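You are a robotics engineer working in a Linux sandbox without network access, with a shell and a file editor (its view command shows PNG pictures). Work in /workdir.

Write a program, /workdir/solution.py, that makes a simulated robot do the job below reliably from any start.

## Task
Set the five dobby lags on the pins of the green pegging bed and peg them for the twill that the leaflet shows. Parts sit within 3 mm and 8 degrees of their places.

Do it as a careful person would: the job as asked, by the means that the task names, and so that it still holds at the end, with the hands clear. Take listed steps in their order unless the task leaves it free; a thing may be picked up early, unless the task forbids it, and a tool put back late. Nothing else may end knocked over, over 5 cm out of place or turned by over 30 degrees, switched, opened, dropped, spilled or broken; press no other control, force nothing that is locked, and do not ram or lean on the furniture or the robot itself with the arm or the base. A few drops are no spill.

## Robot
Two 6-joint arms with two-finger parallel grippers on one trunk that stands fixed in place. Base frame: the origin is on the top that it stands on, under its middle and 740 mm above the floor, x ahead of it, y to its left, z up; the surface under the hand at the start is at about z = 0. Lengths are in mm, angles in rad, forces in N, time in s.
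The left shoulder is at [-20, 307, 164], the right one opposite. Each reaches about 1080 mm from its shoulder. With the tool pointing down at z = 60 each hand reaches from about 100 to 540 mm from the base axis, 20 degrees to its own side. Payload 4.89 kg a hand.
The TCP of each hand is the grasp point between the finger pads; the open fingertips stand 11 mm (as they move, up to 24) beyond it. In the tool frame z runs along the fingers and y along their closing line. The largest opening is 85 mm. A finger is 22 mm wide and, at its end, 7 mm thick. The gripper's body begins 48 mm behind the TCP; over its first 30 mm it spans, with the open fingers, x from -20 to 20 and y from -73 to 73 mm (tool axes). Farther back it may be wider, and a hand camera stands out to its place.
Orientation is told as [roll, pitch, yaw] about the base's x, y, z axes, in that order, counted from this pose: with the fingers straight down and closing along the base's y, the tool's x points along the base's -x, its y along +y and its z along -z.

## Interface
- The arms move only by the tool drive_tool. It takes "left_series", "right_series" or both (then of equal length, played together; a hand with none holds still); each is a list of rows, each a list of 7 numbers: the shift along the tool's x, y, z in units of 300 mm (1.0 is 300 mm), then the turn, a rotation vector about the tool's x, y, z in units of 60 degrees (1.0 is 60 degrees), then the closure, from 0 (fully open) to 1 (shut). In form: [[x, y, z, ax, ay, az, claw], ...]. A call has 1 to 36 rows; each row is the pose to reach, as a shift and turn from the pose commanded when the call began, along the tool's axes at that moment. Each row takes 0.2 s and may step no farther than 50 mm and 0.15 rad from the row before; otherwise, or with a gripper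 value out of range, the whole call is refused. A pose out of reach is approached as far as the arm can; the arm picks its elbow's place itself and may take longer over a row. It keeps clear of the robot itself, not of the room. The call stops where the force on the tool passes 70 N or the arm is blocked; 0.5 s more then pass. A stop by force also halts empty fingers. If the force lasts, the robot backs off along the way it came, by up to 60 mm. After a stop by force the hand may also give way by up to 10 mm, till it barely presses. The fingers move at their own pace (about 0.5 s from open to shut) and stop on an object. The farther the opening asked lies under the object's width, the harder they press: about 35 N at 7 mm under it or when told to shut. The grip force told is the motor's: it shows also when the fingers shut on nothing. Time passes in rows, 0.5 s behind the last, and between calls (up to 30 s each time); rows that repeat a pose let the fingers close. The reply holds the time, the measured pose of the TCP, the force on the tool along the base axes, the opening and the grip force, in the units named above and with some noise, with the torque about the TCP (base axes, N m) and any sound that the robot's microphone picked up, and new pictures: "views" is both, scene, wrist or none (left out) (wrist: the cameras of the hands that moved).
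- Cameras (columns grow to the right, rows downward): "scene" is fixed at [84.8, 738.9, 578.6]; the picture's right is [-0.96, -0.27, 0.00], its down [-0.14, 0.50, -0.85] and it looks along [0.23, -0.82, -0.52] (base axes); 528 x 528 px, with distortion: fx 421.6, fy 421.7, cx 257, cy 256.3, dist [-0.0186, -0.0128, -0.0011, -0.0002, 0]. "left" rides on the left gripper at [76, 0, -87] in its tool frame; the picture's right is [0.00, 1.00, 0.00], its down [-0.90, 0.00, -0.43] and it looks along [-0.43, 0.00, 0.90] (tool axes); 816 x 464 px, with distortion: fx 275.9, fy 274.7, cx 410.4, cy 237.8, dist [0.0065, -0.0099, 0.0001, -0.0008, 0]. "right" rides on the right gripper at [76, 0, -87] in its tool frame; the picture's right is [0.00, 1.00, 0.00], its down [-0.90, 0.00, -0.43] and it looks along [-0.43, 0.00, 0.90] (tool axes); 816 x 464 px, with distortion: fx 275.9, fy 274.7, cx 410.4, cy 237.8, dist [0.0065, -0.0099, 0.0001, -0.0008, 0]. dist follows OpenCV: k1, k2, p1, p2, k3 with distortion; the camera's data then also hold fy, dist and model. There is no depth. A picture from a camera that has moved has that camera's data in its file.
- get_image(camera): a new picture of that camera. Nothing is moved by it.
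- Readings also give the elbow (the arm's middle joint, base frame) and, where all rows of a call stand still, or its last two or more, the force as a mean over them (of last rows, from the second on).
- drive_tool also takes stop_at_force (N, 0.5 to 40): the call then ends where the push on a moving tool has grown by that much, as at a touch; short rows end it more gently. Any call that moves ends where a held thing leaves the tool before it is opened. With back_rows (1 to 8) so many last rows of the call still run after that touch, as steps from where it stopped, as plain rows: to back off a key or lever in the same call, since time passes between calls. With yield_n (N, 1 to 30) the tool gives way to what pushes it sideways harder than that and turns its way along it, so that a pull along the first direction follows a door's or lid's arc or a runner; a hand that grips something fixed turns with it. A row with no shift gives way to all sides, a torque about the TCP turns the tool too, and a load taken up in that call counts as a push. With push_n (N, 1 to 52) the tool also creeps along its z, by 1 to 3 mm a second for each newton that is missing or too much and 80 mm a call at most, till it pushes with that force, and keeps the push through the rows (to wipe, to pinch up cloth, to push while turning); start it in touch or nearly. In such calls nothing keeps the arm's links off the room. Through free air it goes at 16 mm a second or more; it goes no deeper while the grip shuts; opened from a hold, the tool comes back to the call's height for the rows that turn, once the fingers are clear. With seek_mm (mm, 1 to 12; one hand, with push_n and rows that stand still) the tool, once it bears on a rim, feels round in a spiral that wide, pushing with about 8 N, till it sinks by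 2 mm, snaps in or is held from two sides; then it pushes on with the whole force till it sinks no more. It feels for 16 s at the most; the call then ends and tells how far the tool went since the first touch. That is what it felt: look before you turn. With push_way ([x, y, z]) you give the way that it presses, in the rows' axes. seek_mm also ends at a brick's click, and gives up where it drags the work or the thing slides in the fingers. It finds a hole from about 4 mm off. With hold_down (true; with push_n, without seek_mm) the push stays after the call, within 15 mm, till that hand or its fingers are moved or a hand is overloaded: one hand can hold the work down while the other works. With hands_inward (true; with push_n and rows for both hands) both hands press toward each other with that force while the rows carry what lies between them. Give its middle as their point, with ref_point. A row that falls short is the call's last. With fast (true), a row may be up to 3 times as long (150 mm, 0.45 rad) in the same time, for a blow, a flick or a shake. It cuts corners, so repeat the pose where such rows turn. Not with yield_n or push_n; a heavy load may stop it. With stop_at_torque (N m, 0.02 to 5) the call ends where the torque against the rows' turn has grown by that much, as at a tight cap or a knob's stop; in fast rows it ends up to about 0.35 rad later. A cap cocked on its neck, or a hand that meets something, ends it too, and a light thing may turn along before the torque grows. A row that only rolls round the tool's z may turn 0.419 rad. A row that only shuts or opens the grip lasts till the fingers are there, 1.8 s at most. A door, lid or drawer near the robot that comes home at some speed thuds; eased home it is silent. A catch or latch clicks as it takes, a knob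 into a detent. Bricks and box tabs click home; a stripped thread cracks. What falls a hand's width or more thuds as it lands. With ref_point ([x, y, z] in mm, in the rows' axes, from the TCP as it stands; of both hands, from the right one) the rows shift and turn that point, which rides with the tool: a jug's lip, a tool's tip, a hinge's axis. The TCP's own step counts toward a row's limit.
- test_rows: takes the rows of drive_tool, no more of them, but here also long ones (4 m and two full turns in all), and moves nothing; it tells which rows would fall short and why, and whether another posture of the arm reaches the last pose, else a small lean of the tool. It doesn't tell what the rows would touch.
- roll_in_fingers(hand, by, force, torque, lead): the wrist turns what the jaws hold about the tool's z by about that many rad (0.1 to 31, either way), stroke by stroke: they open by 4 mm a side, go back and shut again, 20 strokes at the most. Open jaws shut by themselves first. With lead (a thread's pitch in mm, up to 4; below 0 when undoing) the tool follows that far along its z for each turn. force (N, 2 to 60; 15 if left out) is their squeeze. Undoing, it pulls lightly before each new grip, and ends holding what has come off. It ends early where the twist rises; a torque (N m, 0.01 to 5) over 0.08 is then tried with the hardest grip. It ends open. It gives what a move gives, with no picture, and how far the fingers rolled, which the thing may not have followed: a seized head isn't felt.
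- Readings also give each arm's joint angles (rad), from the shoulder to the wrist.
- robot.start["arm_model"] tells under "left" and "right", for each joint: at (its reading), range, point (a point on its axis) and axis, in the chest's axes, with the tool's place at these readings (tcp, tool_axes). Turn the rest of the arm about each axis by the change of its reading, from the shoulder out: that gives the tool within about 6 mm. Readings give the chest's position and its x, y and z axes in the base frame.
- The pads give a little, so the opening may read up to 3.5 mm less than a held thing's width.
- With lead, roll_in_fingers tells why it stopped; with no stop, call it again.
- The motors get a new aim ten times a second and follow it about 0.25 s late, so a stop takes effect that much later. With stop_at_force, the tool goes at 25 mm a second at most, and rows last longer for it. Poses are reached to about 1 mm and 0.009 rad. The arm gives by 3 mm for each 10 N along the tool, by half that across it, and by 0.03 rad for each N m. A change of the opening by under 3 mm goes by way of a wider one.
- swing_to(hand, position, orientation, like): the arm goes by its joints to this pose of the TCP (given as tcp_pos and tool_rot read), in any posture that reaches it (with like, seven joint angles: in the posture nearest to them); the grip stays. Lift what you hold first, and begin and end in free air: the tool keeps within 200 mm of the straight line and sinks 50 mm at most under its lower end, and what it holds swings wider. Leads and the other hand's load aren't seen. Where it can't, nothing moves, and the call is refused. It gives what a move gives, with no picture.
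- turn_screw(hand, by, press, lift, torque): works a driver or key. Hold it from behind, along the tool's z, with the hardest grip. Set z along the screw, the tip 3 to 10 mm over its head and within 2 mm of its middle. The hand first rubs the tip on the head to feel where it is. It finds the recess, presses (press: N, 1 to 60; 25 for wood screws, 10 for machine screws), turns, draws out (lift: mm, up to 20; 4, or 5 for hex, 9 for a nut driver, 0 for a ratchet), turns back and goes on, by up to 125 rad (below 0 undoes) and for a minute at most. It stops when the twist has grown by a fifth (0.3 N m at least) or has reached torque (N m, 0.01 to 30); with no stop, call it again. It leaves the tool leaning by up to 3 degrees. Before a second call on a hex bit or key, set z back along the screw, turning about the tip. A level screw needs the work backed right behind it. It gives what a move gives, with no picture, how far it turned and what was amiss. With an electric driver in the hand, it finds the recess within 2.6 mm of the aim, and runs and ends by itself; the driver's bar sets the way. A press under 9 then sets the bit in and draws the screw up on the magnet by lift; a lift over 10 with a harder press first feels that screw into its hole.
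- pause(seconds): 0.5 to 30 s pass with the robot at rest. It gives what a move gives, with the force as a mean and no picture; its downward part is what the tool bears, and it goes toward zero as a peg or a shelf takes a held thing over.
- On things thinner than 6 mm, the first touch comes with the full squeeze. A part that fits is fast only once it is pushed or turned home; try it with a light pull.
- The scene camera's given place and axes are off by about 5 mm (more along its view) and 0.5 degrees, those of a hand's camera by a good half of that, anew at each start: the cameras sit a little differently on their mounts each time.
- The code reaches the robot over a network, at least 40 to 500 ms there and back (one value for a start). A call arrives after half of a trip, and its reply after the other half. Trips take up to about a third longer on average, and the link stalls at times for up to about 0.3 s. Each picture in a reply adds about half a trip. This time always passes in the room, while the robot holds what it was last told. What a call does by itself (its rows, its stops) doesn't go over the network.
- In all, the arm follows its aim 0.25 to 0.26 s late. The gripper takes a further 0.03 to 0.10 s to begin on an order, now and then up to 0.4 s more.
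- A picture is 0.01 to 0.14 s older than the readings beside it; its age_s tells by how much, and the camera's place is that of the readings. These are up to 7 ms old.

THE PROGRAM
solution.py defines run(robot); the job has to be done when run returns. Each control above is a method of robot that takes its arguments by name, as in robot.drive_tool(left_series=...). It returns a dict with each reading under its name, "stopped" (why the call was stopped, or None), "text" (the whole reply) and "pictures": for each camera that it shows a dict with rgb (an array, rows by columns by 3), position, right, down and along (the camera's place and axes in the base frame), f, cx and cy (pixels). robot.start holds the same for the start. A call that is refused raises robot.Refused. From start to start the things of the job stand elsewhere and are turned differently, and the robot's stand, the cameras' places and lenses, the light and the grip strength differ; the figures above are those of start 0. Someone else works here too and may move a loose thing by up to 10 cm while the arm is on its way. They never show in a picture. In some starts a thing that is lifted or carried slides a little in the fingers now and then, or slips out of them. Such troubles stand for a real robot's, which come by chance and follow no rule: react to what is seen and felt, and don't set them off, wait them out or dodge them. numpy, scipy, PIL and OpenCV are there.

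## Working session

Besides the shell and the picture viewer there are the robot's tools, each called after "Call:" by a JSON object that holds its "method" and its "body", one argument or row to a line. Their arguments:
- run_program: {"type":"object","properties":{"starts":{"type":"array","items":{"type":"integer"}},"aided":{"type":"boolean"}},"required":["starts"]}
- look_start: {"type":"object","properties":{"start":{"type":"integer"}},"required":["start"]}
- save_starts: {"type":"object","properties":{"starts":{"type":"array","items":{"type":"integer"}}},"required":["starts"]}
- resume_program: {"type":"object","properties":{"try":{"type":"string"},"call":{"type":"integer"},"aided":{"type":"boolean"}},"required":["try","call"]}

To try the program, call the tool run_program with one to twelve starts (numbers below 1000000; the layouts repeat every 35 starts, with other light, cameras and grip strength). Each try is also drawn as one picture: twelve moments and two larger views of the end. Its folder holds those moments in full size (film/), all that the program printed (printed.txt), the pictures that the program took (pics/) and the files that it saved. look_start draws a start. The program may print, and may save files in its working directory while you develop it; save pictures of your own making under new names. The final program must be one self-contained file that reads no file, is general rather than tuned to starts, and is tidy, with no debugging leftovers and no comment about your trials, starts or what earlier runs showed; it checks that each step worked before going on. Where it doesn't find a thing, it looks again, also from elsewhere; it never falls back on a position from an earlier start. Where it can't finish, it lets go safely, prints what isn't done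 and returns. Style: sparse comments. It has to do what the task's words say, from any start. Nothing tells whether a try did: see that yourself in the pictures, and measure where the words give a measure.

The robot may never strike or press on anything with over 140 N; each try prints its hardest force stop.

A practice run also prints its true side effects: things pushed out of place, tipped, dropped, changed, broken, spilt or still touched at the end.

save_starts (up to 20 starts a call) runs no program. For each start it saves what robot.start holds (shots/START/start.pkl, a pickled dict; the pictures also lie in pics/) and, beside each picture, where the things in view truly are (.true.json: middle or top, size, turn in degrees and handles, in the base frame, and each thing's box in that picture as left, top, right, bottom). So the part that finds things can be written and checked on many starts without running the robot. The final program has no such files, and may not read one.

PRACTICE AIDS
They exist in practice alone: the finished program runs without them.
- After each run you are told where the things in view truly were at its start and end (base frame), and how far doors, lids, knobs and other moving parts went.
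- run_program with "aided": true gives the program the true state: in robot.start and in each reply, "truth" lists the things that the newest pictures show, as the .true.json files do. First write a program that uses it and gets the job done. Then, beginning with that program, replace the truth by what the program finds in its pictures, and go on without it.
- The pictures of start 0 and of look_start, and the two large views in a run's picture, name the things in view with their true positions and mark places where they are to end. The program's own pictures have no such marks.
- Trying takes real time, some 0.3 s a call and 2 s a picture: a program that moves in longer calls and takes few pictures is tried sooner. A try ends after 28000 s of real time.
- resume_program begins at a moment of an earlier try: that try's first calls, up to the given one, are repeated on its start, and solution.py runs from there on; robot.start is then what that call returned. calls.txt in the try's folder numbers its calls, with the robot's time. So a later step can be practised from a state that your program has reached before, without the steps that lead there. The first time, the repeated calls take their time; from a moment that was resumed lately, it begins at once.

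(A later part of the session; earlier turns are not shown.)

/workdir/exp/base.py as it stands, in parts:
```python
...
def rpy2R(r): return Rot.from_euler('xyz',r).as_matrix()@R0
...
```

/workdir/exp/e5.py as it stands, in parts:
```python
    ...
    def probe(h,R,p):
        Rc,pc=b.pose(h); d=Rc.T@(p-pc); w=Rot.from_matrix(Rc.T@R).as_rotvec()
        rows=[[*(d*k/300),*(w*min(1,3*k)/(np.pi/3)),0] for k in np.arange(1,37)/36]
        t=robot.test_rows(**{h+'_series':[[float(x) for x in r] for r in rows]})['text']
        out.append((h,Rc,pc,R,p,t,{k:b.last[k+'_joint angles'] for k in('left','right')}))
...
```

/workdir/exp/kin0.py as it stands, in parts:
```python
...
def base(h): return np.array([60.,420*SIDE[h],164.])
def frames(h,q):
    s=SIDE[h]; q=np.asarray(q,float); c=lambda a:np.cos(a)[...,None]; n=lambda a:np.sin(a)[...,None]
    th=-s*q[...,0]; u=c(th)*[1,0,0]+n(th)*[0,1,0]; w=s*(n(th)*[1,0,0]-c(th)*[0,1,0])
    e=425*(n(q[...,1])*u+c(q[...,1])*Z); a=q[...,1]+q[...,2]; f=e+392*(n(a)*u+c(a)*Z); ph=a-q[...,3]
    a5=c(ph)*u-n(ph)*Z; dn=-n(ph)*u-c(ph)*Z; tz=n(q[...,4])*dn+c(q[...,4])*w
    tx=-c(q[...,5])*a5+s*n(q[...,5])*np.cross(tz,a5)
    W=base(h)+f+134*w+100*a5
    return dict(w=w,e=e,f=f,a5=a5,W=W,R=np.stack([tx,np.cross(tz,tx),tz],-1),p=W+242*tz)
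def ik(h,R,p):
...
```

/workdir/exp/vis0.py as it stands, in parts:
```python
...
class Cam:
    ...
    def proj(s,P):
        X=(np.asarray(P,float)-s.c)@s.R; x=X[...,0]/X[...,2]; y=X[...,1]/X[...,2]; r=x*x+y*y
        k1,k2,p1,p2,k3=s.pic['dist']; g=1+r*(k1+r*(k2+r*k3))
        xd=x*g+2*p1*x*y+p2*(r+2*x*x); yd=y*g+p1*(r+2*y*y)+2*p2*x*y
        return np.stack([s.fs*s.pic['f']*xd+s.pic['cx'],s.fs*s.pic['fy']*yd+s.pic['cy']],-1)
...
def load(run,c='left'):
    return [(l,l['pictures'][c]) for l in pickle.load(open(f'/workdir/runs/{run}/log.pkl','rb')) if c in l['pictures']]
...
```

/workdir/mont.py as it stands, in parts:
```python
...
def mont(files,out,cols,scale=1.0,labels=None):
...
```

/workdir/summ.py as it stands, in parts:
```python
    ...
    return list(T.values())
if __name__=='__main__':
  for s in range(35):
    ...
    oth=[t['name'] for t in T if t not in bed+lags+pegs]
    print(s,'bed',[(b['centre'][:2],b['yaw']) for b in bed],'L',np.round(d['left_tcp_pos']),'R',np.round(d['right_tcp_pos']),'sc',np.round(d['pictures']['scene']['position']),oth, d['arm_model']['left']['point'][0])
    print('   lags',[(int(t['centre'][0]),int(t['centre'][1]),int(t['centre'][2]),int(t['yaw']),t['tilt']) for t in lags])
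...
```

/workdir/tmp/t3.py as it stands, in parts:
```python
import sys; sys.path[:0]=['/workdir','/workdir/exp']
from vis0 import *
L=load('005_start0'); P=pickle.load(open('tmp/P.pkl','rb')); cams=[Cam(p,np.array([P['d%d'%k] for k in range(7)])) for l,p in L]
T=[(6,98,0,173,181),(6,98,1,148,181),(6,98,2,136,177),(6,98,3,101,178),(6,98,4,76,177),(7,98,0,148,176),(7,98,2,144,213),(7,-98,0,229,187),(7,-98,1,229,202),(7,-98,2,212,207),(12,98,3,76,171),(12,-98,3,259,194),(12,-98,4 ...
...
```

View /workdir/tmp/m.png

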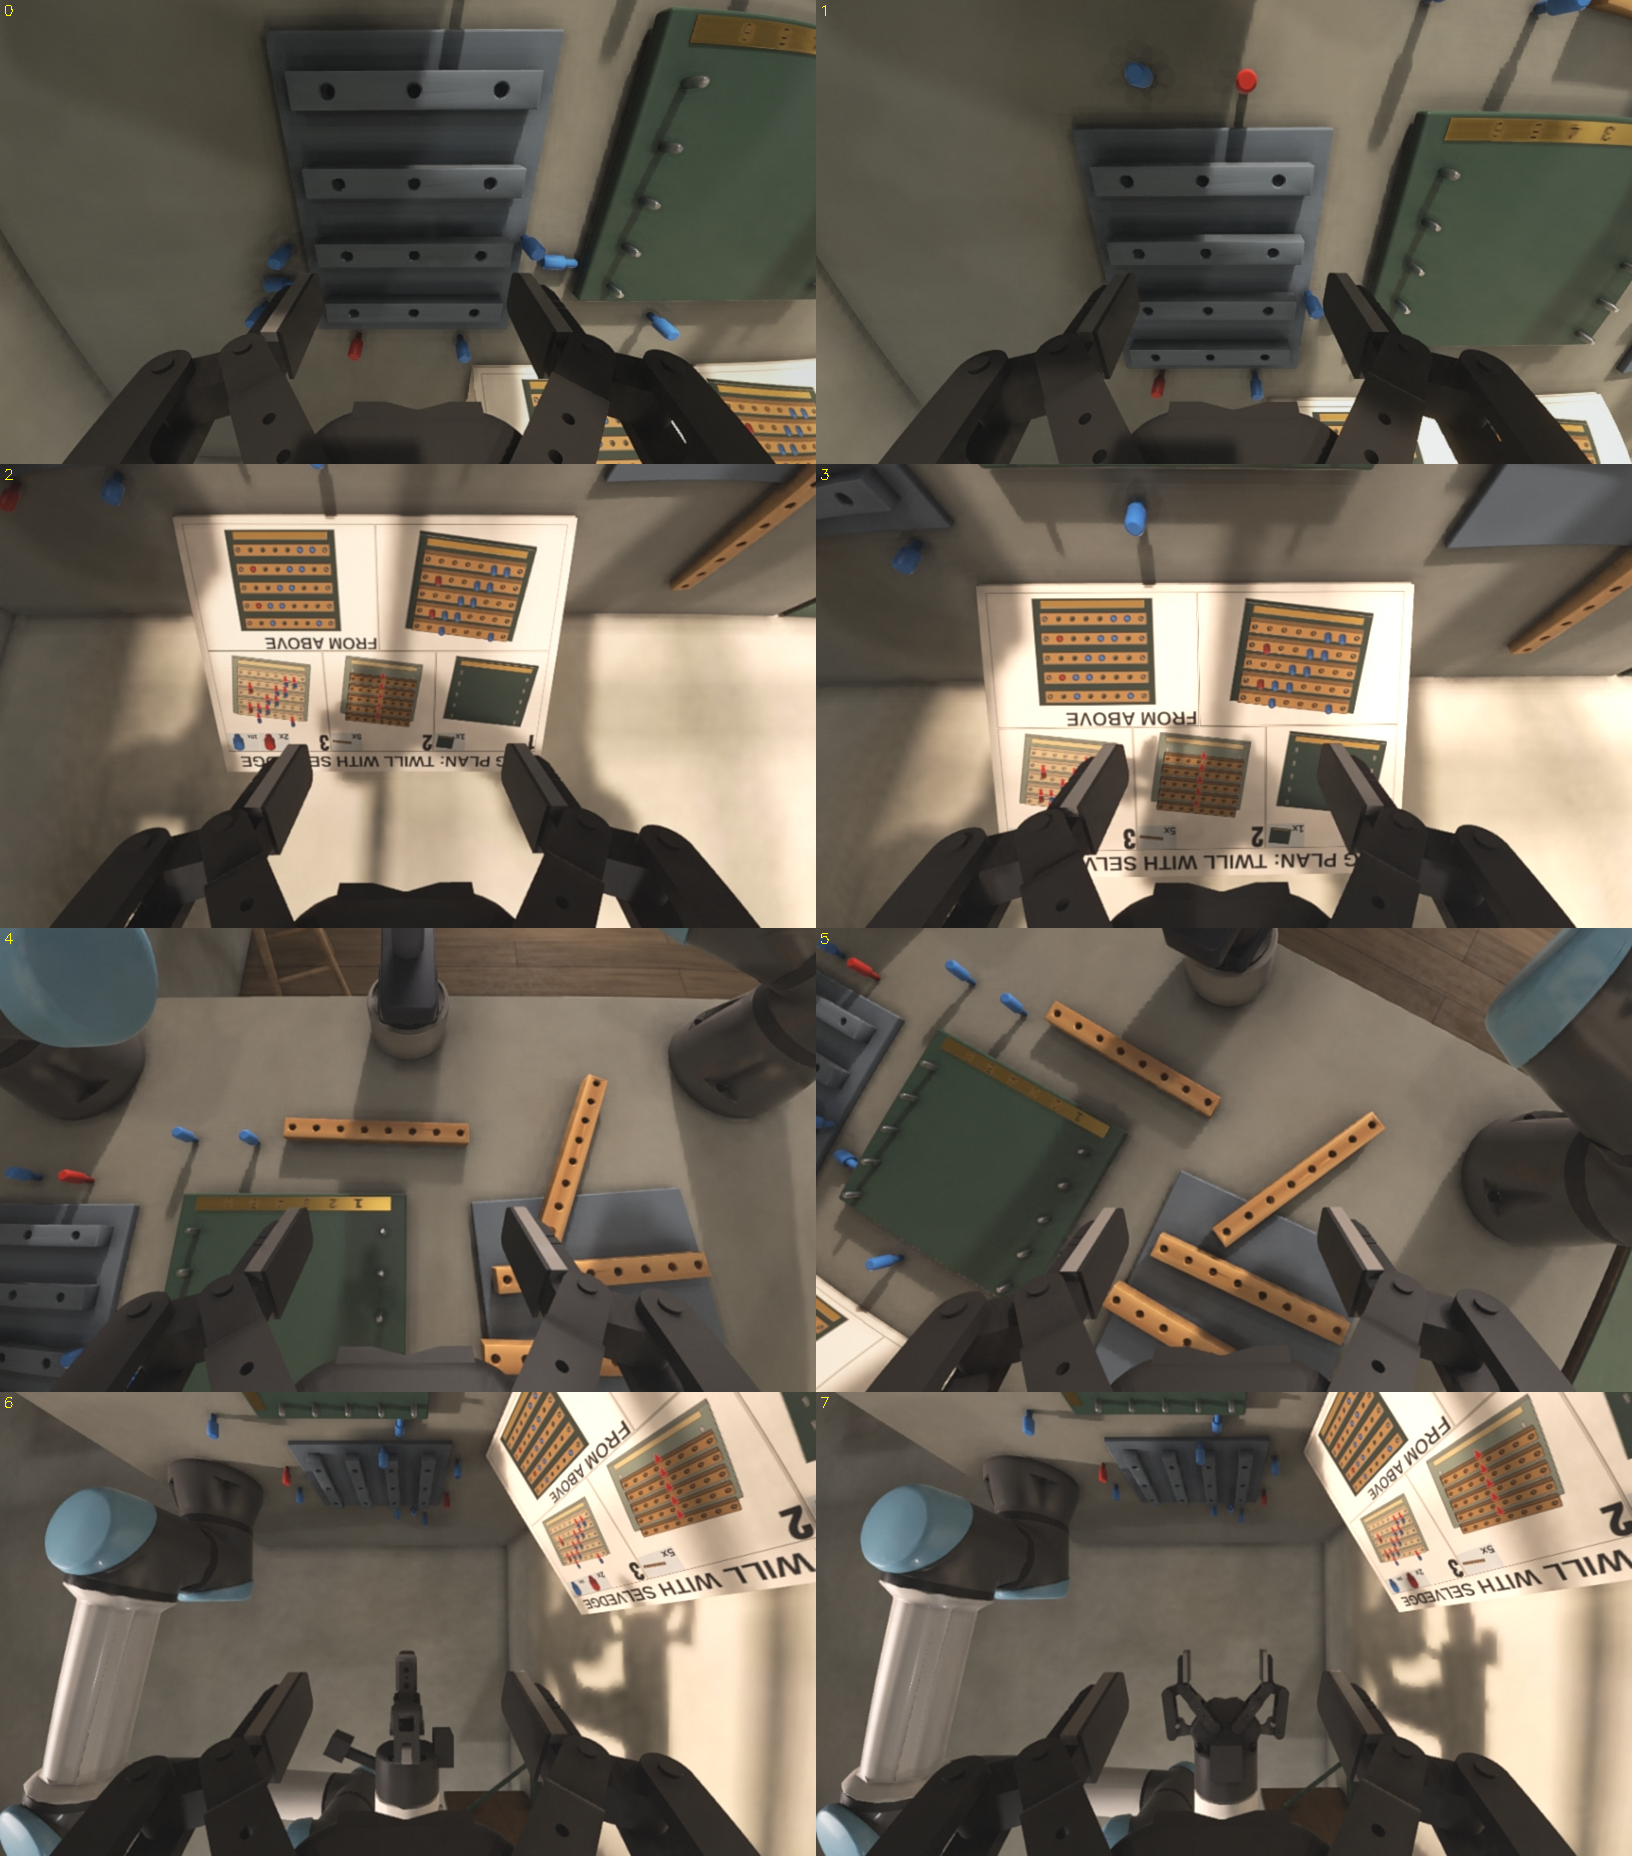

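```bash
cd /workdir; cat > tmp/t4.py <<'E'
import sys; sys.path[:0]=['/workdir','/workdir/exp']
from vis0 import *; from mont import mont; from base import rpy2R
P=pickle.load(open('tmp/P.pkl','rb')); d=np.array([P['d%d'%k] for k in range(7)])
L=load('008_start0'); Rr=load('008_start0','right')
def plane(c,o,a,b,ra,rb,res,grid=20,gain=1.):
    A,B=np.meshgrid(np.arange(*ra,res),np.arange(*rb,res)); uv=c.proj(o+A[...,None]*a+B[...,None]*b).astype(np.float32)
    im=np.clip(cv2.remap(c.rgb,uv[...,0],uv[...,1],cv2.INTER_CUBIC)[...,::-1]*gain,0,255).astype(np.uint8)
    for g in range(-800,800,grid):
        x=int((g-ra[0])/res); y=int((g-rb[0])/res)
        if 0<=x<im.shape[1]: im[::4,x]=(0,255,255); cv2.putText(im,str(g),(x+1,12),0,.35,(0,255,0),1)
        if 0<=y<im.shape[0]: im[y,::4]=(0,255,255); cv2.putText(im,str(g),(1,y-1),0,.35,(0,255,0),1)
    return im
if __name__=='__main__':
  ims=[]
  for i,ax in ((4,0),(5,1)):
    l,p=L[i]; R=rpy2R(l['right_tool_rot']); ims.append(plane(Cam(p,d),np.array(l['right_tcp_pos']),R[:,ax],R[:,2],(-130,130),(-190,40),.33,gain=2))
  ims.append(plane(Cam(Rr[0][1]),np.array([0,0,24.]),np.array([1.,0,0]),np.array([0,1.,0]),(230,490),(-510,-280),.33,gain=1.6))
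  ims.append(plane(Cam(Rr[3][1]),np.array([0,0,24.]),np.array([1.,0,0]),np.array([0,1.,0]),(230,490),(-510,-280),.33,gain=1.6))
  mont(ims,'tmp/m.png',2)
E
python3 tmp/t4.py
```

```text
(no output)
```

View /workdir/tmp/m.png

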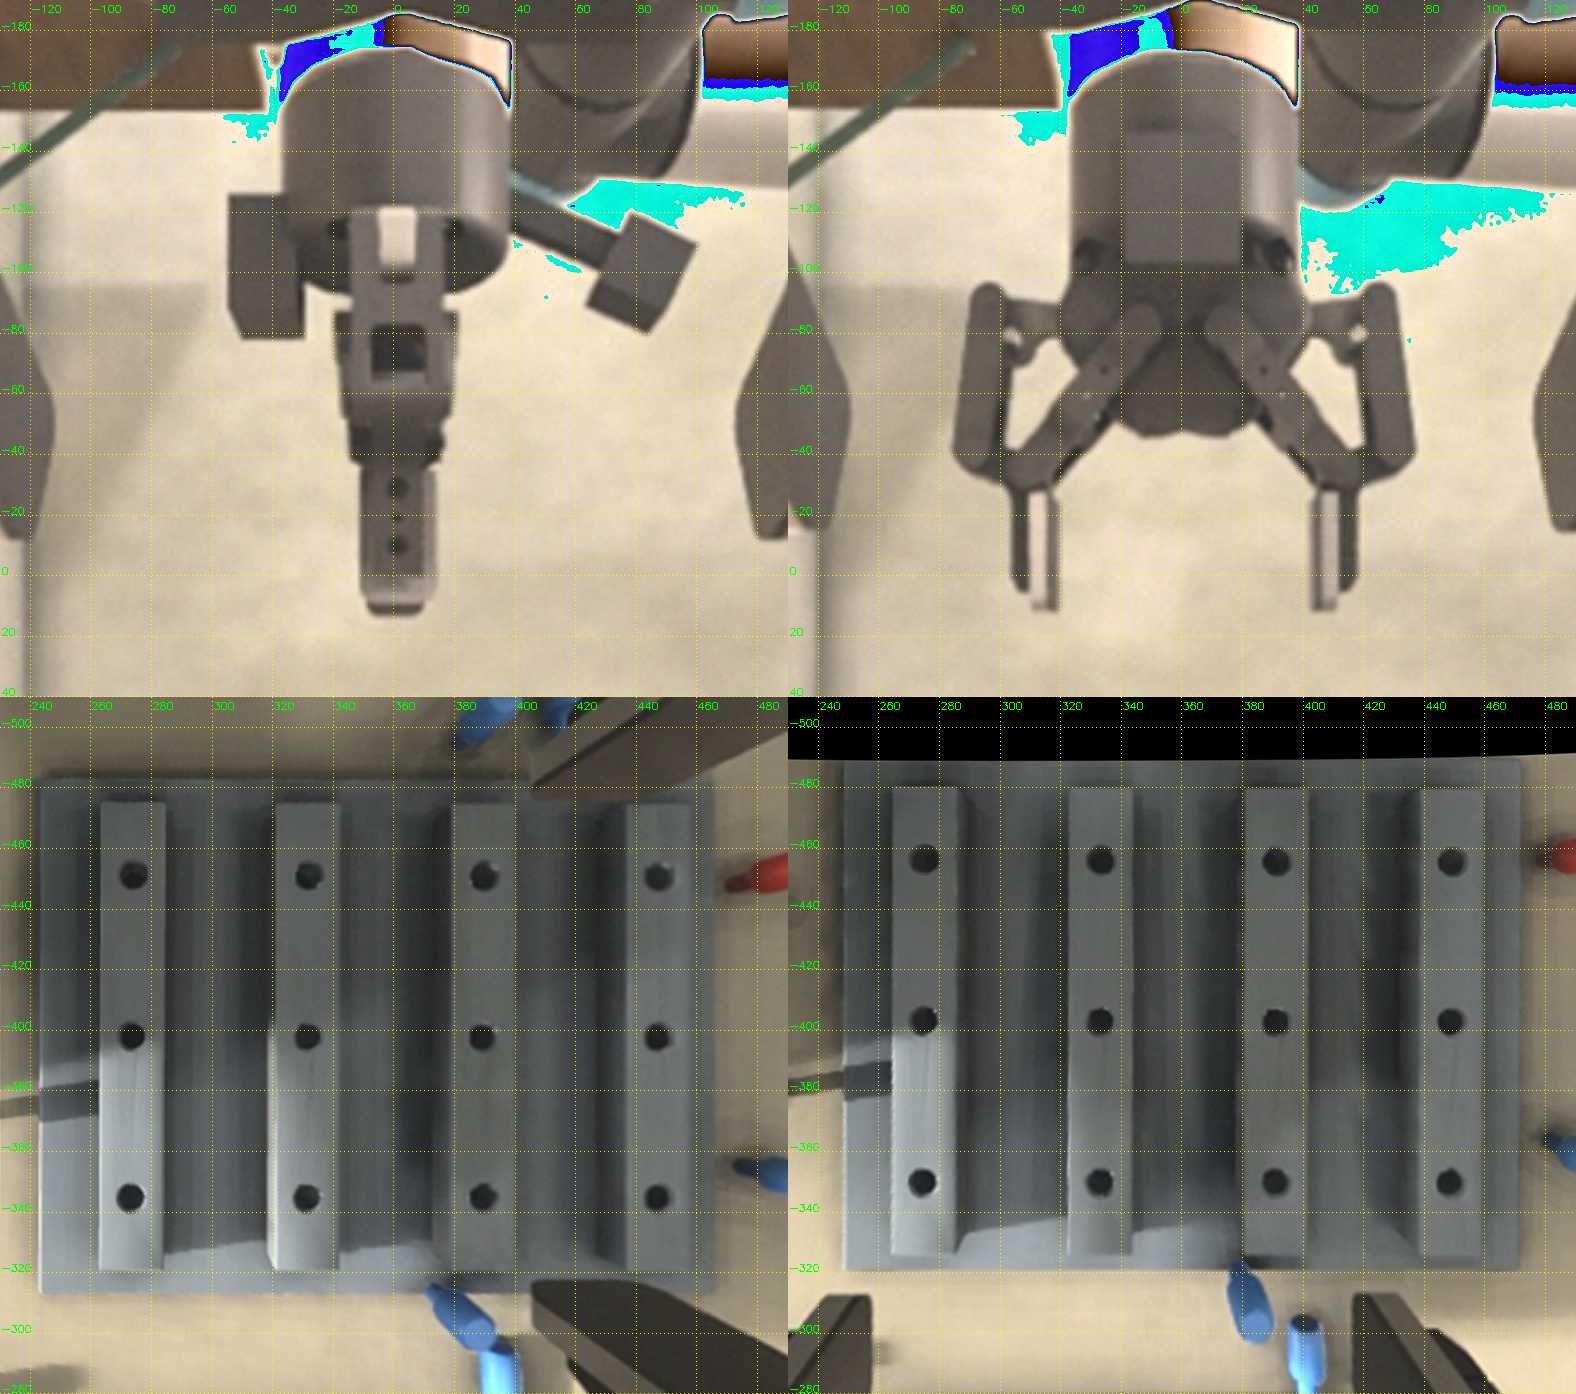

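```bash
cd /workdir; cat >> exp/kin0.py <<'E'
def capsules(h,q):
    F=frames(h,q); B=base(h)+0*F['w']; w,e,f,a5,W,R,p=[F[k] for k in 'w e f a5 W R p'.split()]
    x,y,z=R[...,0],R[...,1],R[...,2]; T=lambda a,b,c:p+a*x+b*y+c*z
    C=dict(base=(B-164*Z,B-70*Z,75),sh=(B-60*Z,B+20*Z,60),shj=(B+40*w,B+155*w,60),ua=(B+138*w,B+138*w+e*.94,50),el=(B+e+27*w,B+e+147*w,55),
      fa=(B+e+7*w,B+f+7*w,38),w1=(B+f-13*w,B+f+127*w,40),w2=(W-120*a5,W,40),w3=(W-20*z,T(0,0,-125),40),
      kn=(T(0,-55,-85),T(0,55,-85),22),kl=(T(0,-58,-85),T(0,-58,-45),20),kr=(T(0,58,-85),T(0,58,-45),20),fl=(T(0,-49,-30),T(0,-49,2),12),fr=(T(0,49,-30),T(0,49,2),12),
      cam=(T(40,0,-115),T(82,0,-100),20),box=(T(-40,0,-112),T(-40,0,-90),20))
    return C
def segdist(a,b,c,d):
    u=b-a;v=d-c;w=a-c; dot=lambda x,y:(x*y).sum(-1)
    A,B,C,D,E=dot(u,u),dot(u,v),dot(v,v),dot(u,w),dot(v,w)
    s=np.clip((B*E-C*D)/(A*C-B*B+1e-6),0,1); t=np.clip((B*s+E)/(C+1e-9),0,1); s=np.clip((B*t-D)/(A+1e-9),0,1)
    return np.linalg.norm(w+s[...,None]*u-t[...,None]*v,axis=-1)
E
cat > tmp/t5.py <<'E'
import sys,re,pickle,collections; sys.path[:0]=['/workdir/exp']
from kin0 import *; from base import *
np.set_printoptions(suppress=True,precision=2,linewidth=170)
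o=pickle.load(open('runs/008_start0/probe.pkl','rb'))
res=collections.defaultdict(list); free=collections.defaultdict(list); mast=[]
for n,(h,Rc,pc,R,p,t,J) in enumerate(o):
    w=Rot.from_matrix(Rc.T@R).as_rotvec(); m=re.search(r'\(row (\d+): (.*?); short by ([\d.]+) mm',t)
    L=np.linalg.norm(p-pc)
    kb=1 if not m else int(m[1])/36-float(m[3])/L
    ks=np.linspace(0,kb,20); Rs=Rc@Rot.from_rotvec(np.minimum(1,3*ks)[:,None]*w).as_matrix(); ps=pc+ks[:,None]*(p-pc)
    q=ik(h,Rs,ps)
    if np.isnan(q).any(): continue
    C=capsules(h,q); O=capsules('left',np.delete(J['left'],2)); D={}
    for a in ('w1','w2','w3','kn','kl','kr','fl','fr','cam','box'):
        for b in ('base','sh','shj','ua')+(('fa',) if a[0]!='w' else ()): D[a,b]=segdist(*C[a][:2],*C[b][:2])-C[a][2]-C[b][2]
    D['fa','sh']=segdist(*C['fa'][:2],*C['sh'][:2])-98
    for a in C:
        for b in O: D[a,'o'+b]=segdist(*C[a][:2],*O[b][:2])-C[a][2]-O[b][2]
    k=min(D,key=lambda k:D[k][-1]); why=m[2] if m else 'free'
    for kk in D: free[kk].append(D[kk].min())
    if 'joint' in why: res[why].append(q[-1]); continue
    if why=='free' : continue
    if D[k][-1]>45: mast.append((C,q[-1],ps[-1],why)); continue
    res[why[-9:],k].append(round(D[k][-1]))
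for k in res:
    if isinstance(k,str): print(k,np.array(res[k]).min(0),np.array(res[k]).max(0))
    else: print(k,len(res[k]),sorted(res[k])[::max(1,len(res[k])//8)],'min free',round(min(free[k[1]])))
print(len(mast)); pickle.dump(mast,open('tmp/mast.pkl','wb'))
for C,q,p,why in mast[:60:3]:
    d={a:float(segdist(C[a][0][-1],C[a][1][-1],np.array([0,0,0.]),np.array([0,0,900.]))-C[a][2]) for a in C}; a=min(d,key=d.get)
    print(why[-8:],p.round(),a,round(d[a]),C[a][0][-1].round(),C[a][1][-1].round())
E
python3 tmp/t5.py
```

```text
("ot's body", ('fl', 'shj')) 10 [3, 10, 16, 16, 19, 24, 24, 26, 27, 30] min free 3
("ot's body", ('kr', 'shj')) 52 [6, 15, 18, 23, 25, 25, 27, 28, 29] min free 6
("ot's body", ('w2', 'ua')) 21 [32, 32, 33, 33, 33, 34, 34, 35, 36, 38, 45] min free 32
('other arm', ('cam', 'oshj')) 23 [3, 9, 12, 14, 16, 16, 18, 21, 23, 26, 30, 32] min free 3
("ot's body", ('fr', 'base')) 1 [27] min free 21
joint 6 at its end (1 is at the shoulder) [-0.65 -0.7   0.8   1.34  0.94 -3.06] [1.44 0.76 2.76 3.52 2.39 3.09]
('other arm', ('box', 'oua')) 2 [26, 33] min free 26
("ot's body", ('kl', 'shj')) 44 [11, 17, 21, 23, 25, 26, 27, 28, 29] min free 11
("ot's body", ('kl', 'fa')) 1 [39] min free 38
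("ot's body", ('cam', 'shj')) 37 [11, 17, 19, 20, 21, 22, 23, 24, 26, 37] min free 11
('other arm', ('fl', 'oshj')) 3 [13, 14, 14] min free 13
('other arm', ('kr', 'oshj')) 17 [2, 4, 6, 8, 9, 11, 13, 15, 19] min free 2
("ot's body", ('kr', 'oshj')) 1 [17] min free 2
('other arm', ('w3', 'okl')) 20 [-6, -5, -2, -1, 0, 1, 1, 2, 3, 4] min free -6
("ot's body", ('cam', 'sh')) 3 [20, 20, 24] min free 20
('other arm', ('cam', 'oua')) 9 [17, 21, 24, 24, 27, 28, 29, 29, 30] min free 17
('other arm', ('w3', 'ow2')) 1 [8] min free 8
('other arm', ('kn', 'oshj')) 2 [1, 3] min free 1
('other arm', ('w3', 'okn')) 3 [-8, -6, -3] min free -8
('other arm', ('w3', 'ocam')) 1 [7] min free 2
("ot's body", ('fr', 'shj')) 9 [12, 13, 15, 16, 19, 19, 22, 27, 28] min free 12
('other arm', ('w3', 'oua')) 2 [1, 14] min free 1
('other arm', ('fr', 'oshj')) 6 [1, 9, 13, 16, 25, 30] min free 1
('other arm', ('w3', 'ofl')) 5 [-2, -2, 2, 5, 6] min free -2
("ot's body", ('cam', 'fa')) 1 [26] min free 26
('other arm', ('box', 'oshj')) 4 [8, 15, 18, 27] min free 8
("ot's body", ('fl', 'base')) 4 [13, 16, 18, 22] min free 13
('other arm', ('kl', 'oshj')) 2 [8, 24] min free 8
("ot's body", ('kl', 'sh')) 2 [20, 23] min free 20
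("ot's body", ('w1', 'sh')) 4 [37, 38, 38, 38] min free 37
("ot's body", ('box', 'oshj')) 1 [12] min free 8
("ot's body", ('fr', 'sh')) 1 [20] min free 20
105
t's body [ 48. -61. 153.] kr 0 [ 16. -12. 238.] [ 16. -12. 198.]
t's body [ 62. -14.  88.] kr 15 [ 50.  20. 185.] [ 35.  -3. 156.]
t's body [ -0. -75. 128.] box 33 [-47. -35. 230.] [-39. -35. 209.]
t's body [ 62.  -1. 148.] w2 -9 [   3. -111.  388.] [ 33.   5. 388.]
t's body [ 32. -24.  99.] w3 1 [ 32. -25. 361.] [ 32. -25. 224.]
t's body [ 69. -11. 114.] w3 -21 [ 14. -12. 371.] [ 43. -11. 236.]
t's body [ 90. -28.  75.] cam 8 [ 50. -28. 190.] [  8. -27. 175.]
t's body [ 79. -68.  79.] kr 21 [ 14. -38. 152.] [ 27. -32. 115.]
t's body [ 40. -93. 126.] kr 15 [ 42.   6. 154.] [ 29. -20. 126.]
t's body [115. -91. 115.] cam 7 [ 23. -52. 185.] [ 22. -14. 162.]
t's body [ 20.  67. 127.] w2 -33 [ -3. -51. 369.] [ 20.  67. 369.]
t's body [ 29. -11. 107.] cam 7 [ 21. -23. 228.] [-22. -32. 224.]
t's body [159.  77. 143.] w3 -14 [ -2. -33. 318.] [ 82.  25. 227.]
t's body [ 80. -53.  71.] kr 18 [ 34. -16. 156.] [ 34. -16. 116.]
t's body [ 52. -55. 110.] w2 -14 [ 13.  22. 367.] [ 31. 110. 287.]
t's body [ 51. -25.  61.] cam 15 [ 34.  11. 176.] [ 16.  49. 161.]
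t's body [ 52. -66.  93.] kr 22 [ 40. -24. 186.] [ 38. -18. 147.]
t's body [ 65. -18. 147.] cam -3 [ 31.   2. 262.] [ -6.  23. 247.]
t's body [ 66. -76. 145.] cam -9 [ 37. -17. 248.] [  8.   8. 225.]
t's body [ 47.  -6. 137.] cam 1 [  9. -19. 252.] [-31. -33. 237.]
```

```bash
cd /workdir; cat > tmp/t6.py <<'E'
import sys,re,pickle; sys.path[:0]=['/workdir/exp']
from kin0 import *
from scipy.optimize import least_squares
M=pickle.load(open('tmp/mast.pkl','rb'))
names=['el','fa','w1','w2','w3','kn','kl','kr','fl','fr','cam','box']
A=np.array([[C[n][0][-1] for n in names] for C,*_ in M]);B=np.array([[C[n][1][-1] for n in names] for C,*_ in M]);r=np.array([M[0][0][n][2] for n in names])
def cl(x):
    return np.stack([(segdist(A,B,np.array([x[0],0,0.]),np.array([x[0],0,x[1]]))-r-x[2]).min(1),(segdist(A,B,np.array([x[3],0,130.]),np.array([x[4],0,800]))-r-x[5]).min(1)])
s=least_squares(lambda x:cl(x).min(0),[0,120,50,-40,-150,30],loss='soft_l1',f_scale=3); print(s.x.round(),np.sort(s.fun).round()[::4],s.fun.max(),np.bincount(cl(s.x).argmin(0)))
E
python3 tmp/t6.py; cat > tmp/t7.py <<'E'
import sys; sys.path[:0]=['/workdir','/workdir/exp','/workdir/tmp']
from t4 import *
import json
# leaflet plane from its corners in two views
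cs=[Cam(L[0][1],d),Cam(L[1][1],d)]
obs=[(0,-1,0,577,517-464),(0,1,0,174,516-464),(0,1,1,227,771-464),(1,-1,0,1413-816,583-464),(1,1,0,977-816,584-464)]
def pt(x,s,t): 
    c,n=np.cos(x[2]),np.sin(x[2]); return np.array([x[0],x[1],x[5]])+s*210*np.array([n,-c,0])+t*x[4]*(np.cos(x[3])*np.array([c,n,0])+np.sin(x[3])*np.array([0,0,1]))
s=least_squares(lambda x:np.concatenate([cs[v].proj(pt(x,a,b))-[u,w] for v,a,b,u,w in obs]),[545,-125,0,1,330,0]); x=s.x; print(x.round(3),s.fun.round(1),pt(x,0,1))
o=pt(x,0,0); a=(pt(x,1,0)-o)/210; b=(pt(x,0,1)-o)/x[4]
mont([plane(c,o,a,-b,(-220,220),(-330,10),.5) for c in cs],'tmp/m.png',2)
E
python3 tmp/t7.py
```

```text
[ -12.  -21.   77.   -3. -166.   15.] [-12.  -5.  -4.  -4.  -3.  -3.  -3.  -2.  -2.  -1.  -1.  -1.  -1.  -0.
   0.   0.   1.   1.   2.   2.   3.   3.   4.   6.   7.  11.  18.] 17.866035018760556 [22 83]
[ 5.49852e+02 -1.24412e+02 -2.00000e-03  1.05300e+00  3.01175e+02
  2.33400e+00] [-0.2 -0.2 -0.8 -0.6 -0.  -0.   0.2  0.3  0.7  0.6] [ 698.83972986 -124.77237541  264.07537467]
```

View /workdir/tmp/m.png

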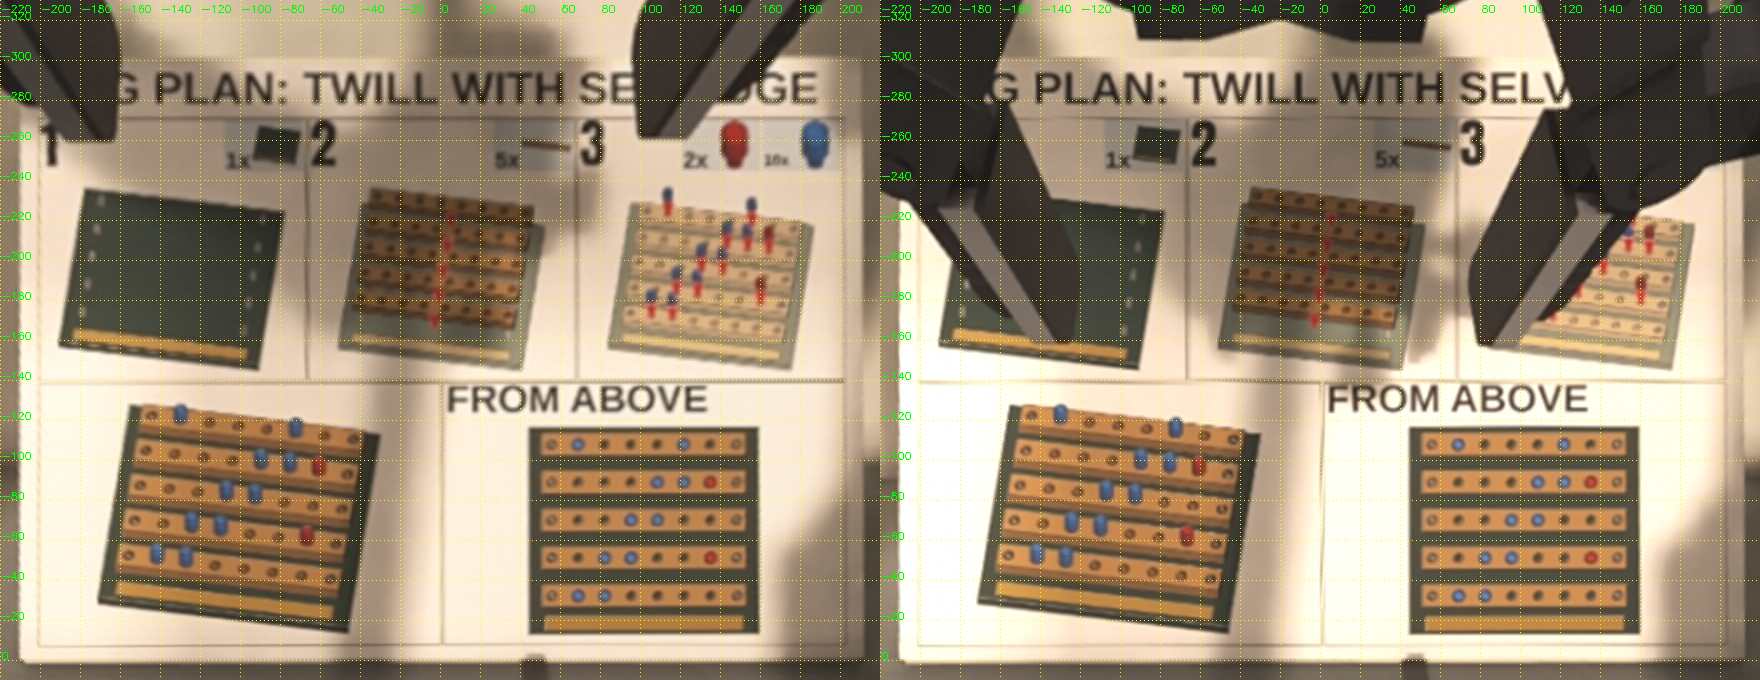

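```bash
cd /workdir; ls; ls exp runs tmp; cat exp/base.py; cat exp/kin0.py
```

```text
exp
mont.py
pics
runs
shots
solution.py
start0
summ.py
tmp
exp:
base.py
e1.py
e2.py
e3.py
e4.py
e5.py
kin0.py
vis0.py

runs:
002_start1
004_start0
005_start0
006_start0
007_start0
008_start0

tmp:
P.pkl
m.png
m1.png
m2.png
m3.png
mast.pkl
t.py
t2.py
t3.py
t4.py
t5.py
t6.py
t7.py
import numpy as np, pickle, os, time
from scipy.spatial.transform import Rotation as Rot
R0=np.diag([-1.,1.,-1.])
def rpy2R(r): return Rot.from_euler('xyz',r).as_matrix()@R0
def R2rpy(R): return Rot.from_matrix(R@R0).as_euler('xyz')
class Bot:
    def __init__(s,robot):
        s.r=robot; s.last=robot.start; s.claw={'left':0.,'right':0.}; s.log=[]
    def pose(s,h): return rpy2R(s.last[h+'_tool_rot']),np.array(s.last[h+'_tcp_pos'])
    def rows(s,h,R,p,claw=None,step=45,hold=0):
        Rc,pc=s.pose(h); claw=s.claw[h] if claw is None else claw
        d=Rc.T@(np.array(p,float)-pc); w=Rot.from_matrix(Rc.T@R).as_rotvec()
        n=int(max(1,np.ceil(np.linalg.norm(d)/step),np.ceil(np.linalg.norm(w)/.14)))
        rows=[[*(d*k/n/300),*(w*k/n/(np.pi/3)),claw] for k in range(1,n+1)]
        return [[float(x) for x in r] for r in rows+[rows[-1]]*hold]
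    def move(s,h,rpy,p,claw=None,step=45,hold=0,**kw):
        R=rpy2R(rpy) if np.ndim(rpy)==1 else rpy
        rows=s.rows(h,R,p,claw,step,hold)
        if claw is not None: s.claw[h]=claw
        s.last=s.r.drive_tool(**{h+'_series':rows},**kw); s.log.append(s.last)
        l=s.last
        print(h,'->',np.round(p,1),'got',l[h+'_tcp_pos'],l[h+'_tool_rot'],'F',l[h+'_contact_force'],'open',l[h+'_opening'],l[h+'_gripper_force'],'stop',l['stopped'],'t',l['time'])
        return s.last
    def snap(s,c):
        r=s.r.get_image(camera=c); s.log.append(r); return r
    def save(s,n='log.pkl'): pickle.dump(s.log,open(n,'wb'))
import numpy as np
SIDE={'left':1,'right':-1}; Z=np.array([0,0,1.])
def base(h): return np.array([60.,420*SIDE[h],164.])
def frames(h,q):
    s=SIDE[h]; q=np.asarray(q,float); c=lambda a:np.cos(a)[...,None]; n=lambda a:np.sin(a)[...,None]
    th=-s*q[...,0]; u=c(th)*[1,0,0]+n(th)*[0,1,0]; w=s*(n(th)*[1,0,0]-c(th)*[0,1,0])
    e=425*(n(q[...,1])*u+c(q[...,1])*Z); a=q[...,1]+q[...,2]; f=e+392*(n(a)*u+c(a)*Z); ph=a-q[...,3]
    a5=c(ph)*u-n(ph)*Z; dn=-n(ph)*u-c(ph)*Z; tz=n(q[...,4])*dn+c(q[...,4])*w
    tx=-c(q[...,5])*a5+s*n(q[...,5])*np.cross(tz,a5)
    W=base(h)+f+134*w+100*a5
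    return dict(w=w,e=e,f=f,a5=a5,W=W,R=np.stack([tx,np.cross(tz,tx),tz],-1),p=W+242*tz)
def ik(h,R,p):
    s=SIDE[h]; tz=R[...,2]; d=p-242*tz-base(h); rho=np.hypot(d[...,0],d[...,1])
    with np.errstate(invalid='ignore'):
        th=np.arctan2(d[...,1],d[...,0])+s*np.arcsin(134/rho)
        c,n=np.cos(th)[...,None],np.sin(th)[...,None]; u=c*[1,0,0]+n*[0,1,0]; w=s*(n*[1,0,0]-c*[0,1,0])
        dot=lambda a,b:(a*b).sum(-1)
        q5=np.arccos(dot(tz,w)); ph=np.arctan2(-dot(tz,u),-tz[...,2]); a5=np.cos(ph)[...,None]*u-np.sin(ph)[...,None]*Z
        f=d-100*a5; r,z=dot(f,u),f[...,2]; q3=np.arccos((r*r+z*z-425**2-392**2)/(2*425*392))
        q1=np.arctan2(r,z)-np.arctan2(392*np.sin(q3),425+392*np.cos(q3))
        q6=np.arctan2(s*dot(R[...,0],np.cross(tz,a5)),-dot(R[...,0],a5))
    return np.stack([-s*th,q1,q3,q1+q3-ph,q5,q6],-1)
def capsules(h,q):
    F=frames(h,q); B=base(h)+0*F['w']; w,e,f,a5,W,R,p=[F[k] for k in 'w e f a5 W R p'.split()]
    x,y,z=R[...,0],R[...,1],R[...,2]; T=lambda a,b,c:p+a*x+b*y+c*z
    C=dict(base=(B-164*Z,B-70*Z,75),sh=(B-60*Z,B+20*Z,60),shj=(B+40*w,B+155*w,60),ua=(B+138*w,B+138*w+e*.94,50),el=(B+e+27*w,B+e+147*w,55),
      fa=(B+e+7*w,B+f+7*w,38),w1=(B+f-13*w,B+f+127*w,40),w2=(W-120*a5,W,40),w3=(W-20*z,T(0,0,-125),40),
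      kn=(T(0,-55,-85),T(0,55,-85),22),kl=(T(0,-58,-85),T(0,-58,-45),20),kr=(T(0,58,-85),T(0,58,-45),20),fl=(T(0,-49,-30),T(0,-49,2),12),fr=(T(0,49,-30),T(0,49,2),12),
      cam=(T(40,0,-115),T(82,0,-100),20),box=(T(-40,0,-112),T(-40,0,-90),20))
    return C
def segdist(a,b,c,d):
    u=b-a;v=d-c;w=a-c; dot=lambda x,y:(x*y).sum(-1)
    A,B,C,D,E=dot(u,u),dot(u,v),dot(v,v),dot(u,w),dot(v,w)
    s=np.clip((B*E-C*D)/(A*C-B*B+1e-6),0,1); t=np.clip((B*s+E)/(C+1e-9),0,1); s=np.clip((B*t-D)/(A+1e-9),0,1)
    return np.linalg.norm(w+s[...,None]*u-t[...,None]*v,axis=-1)
```

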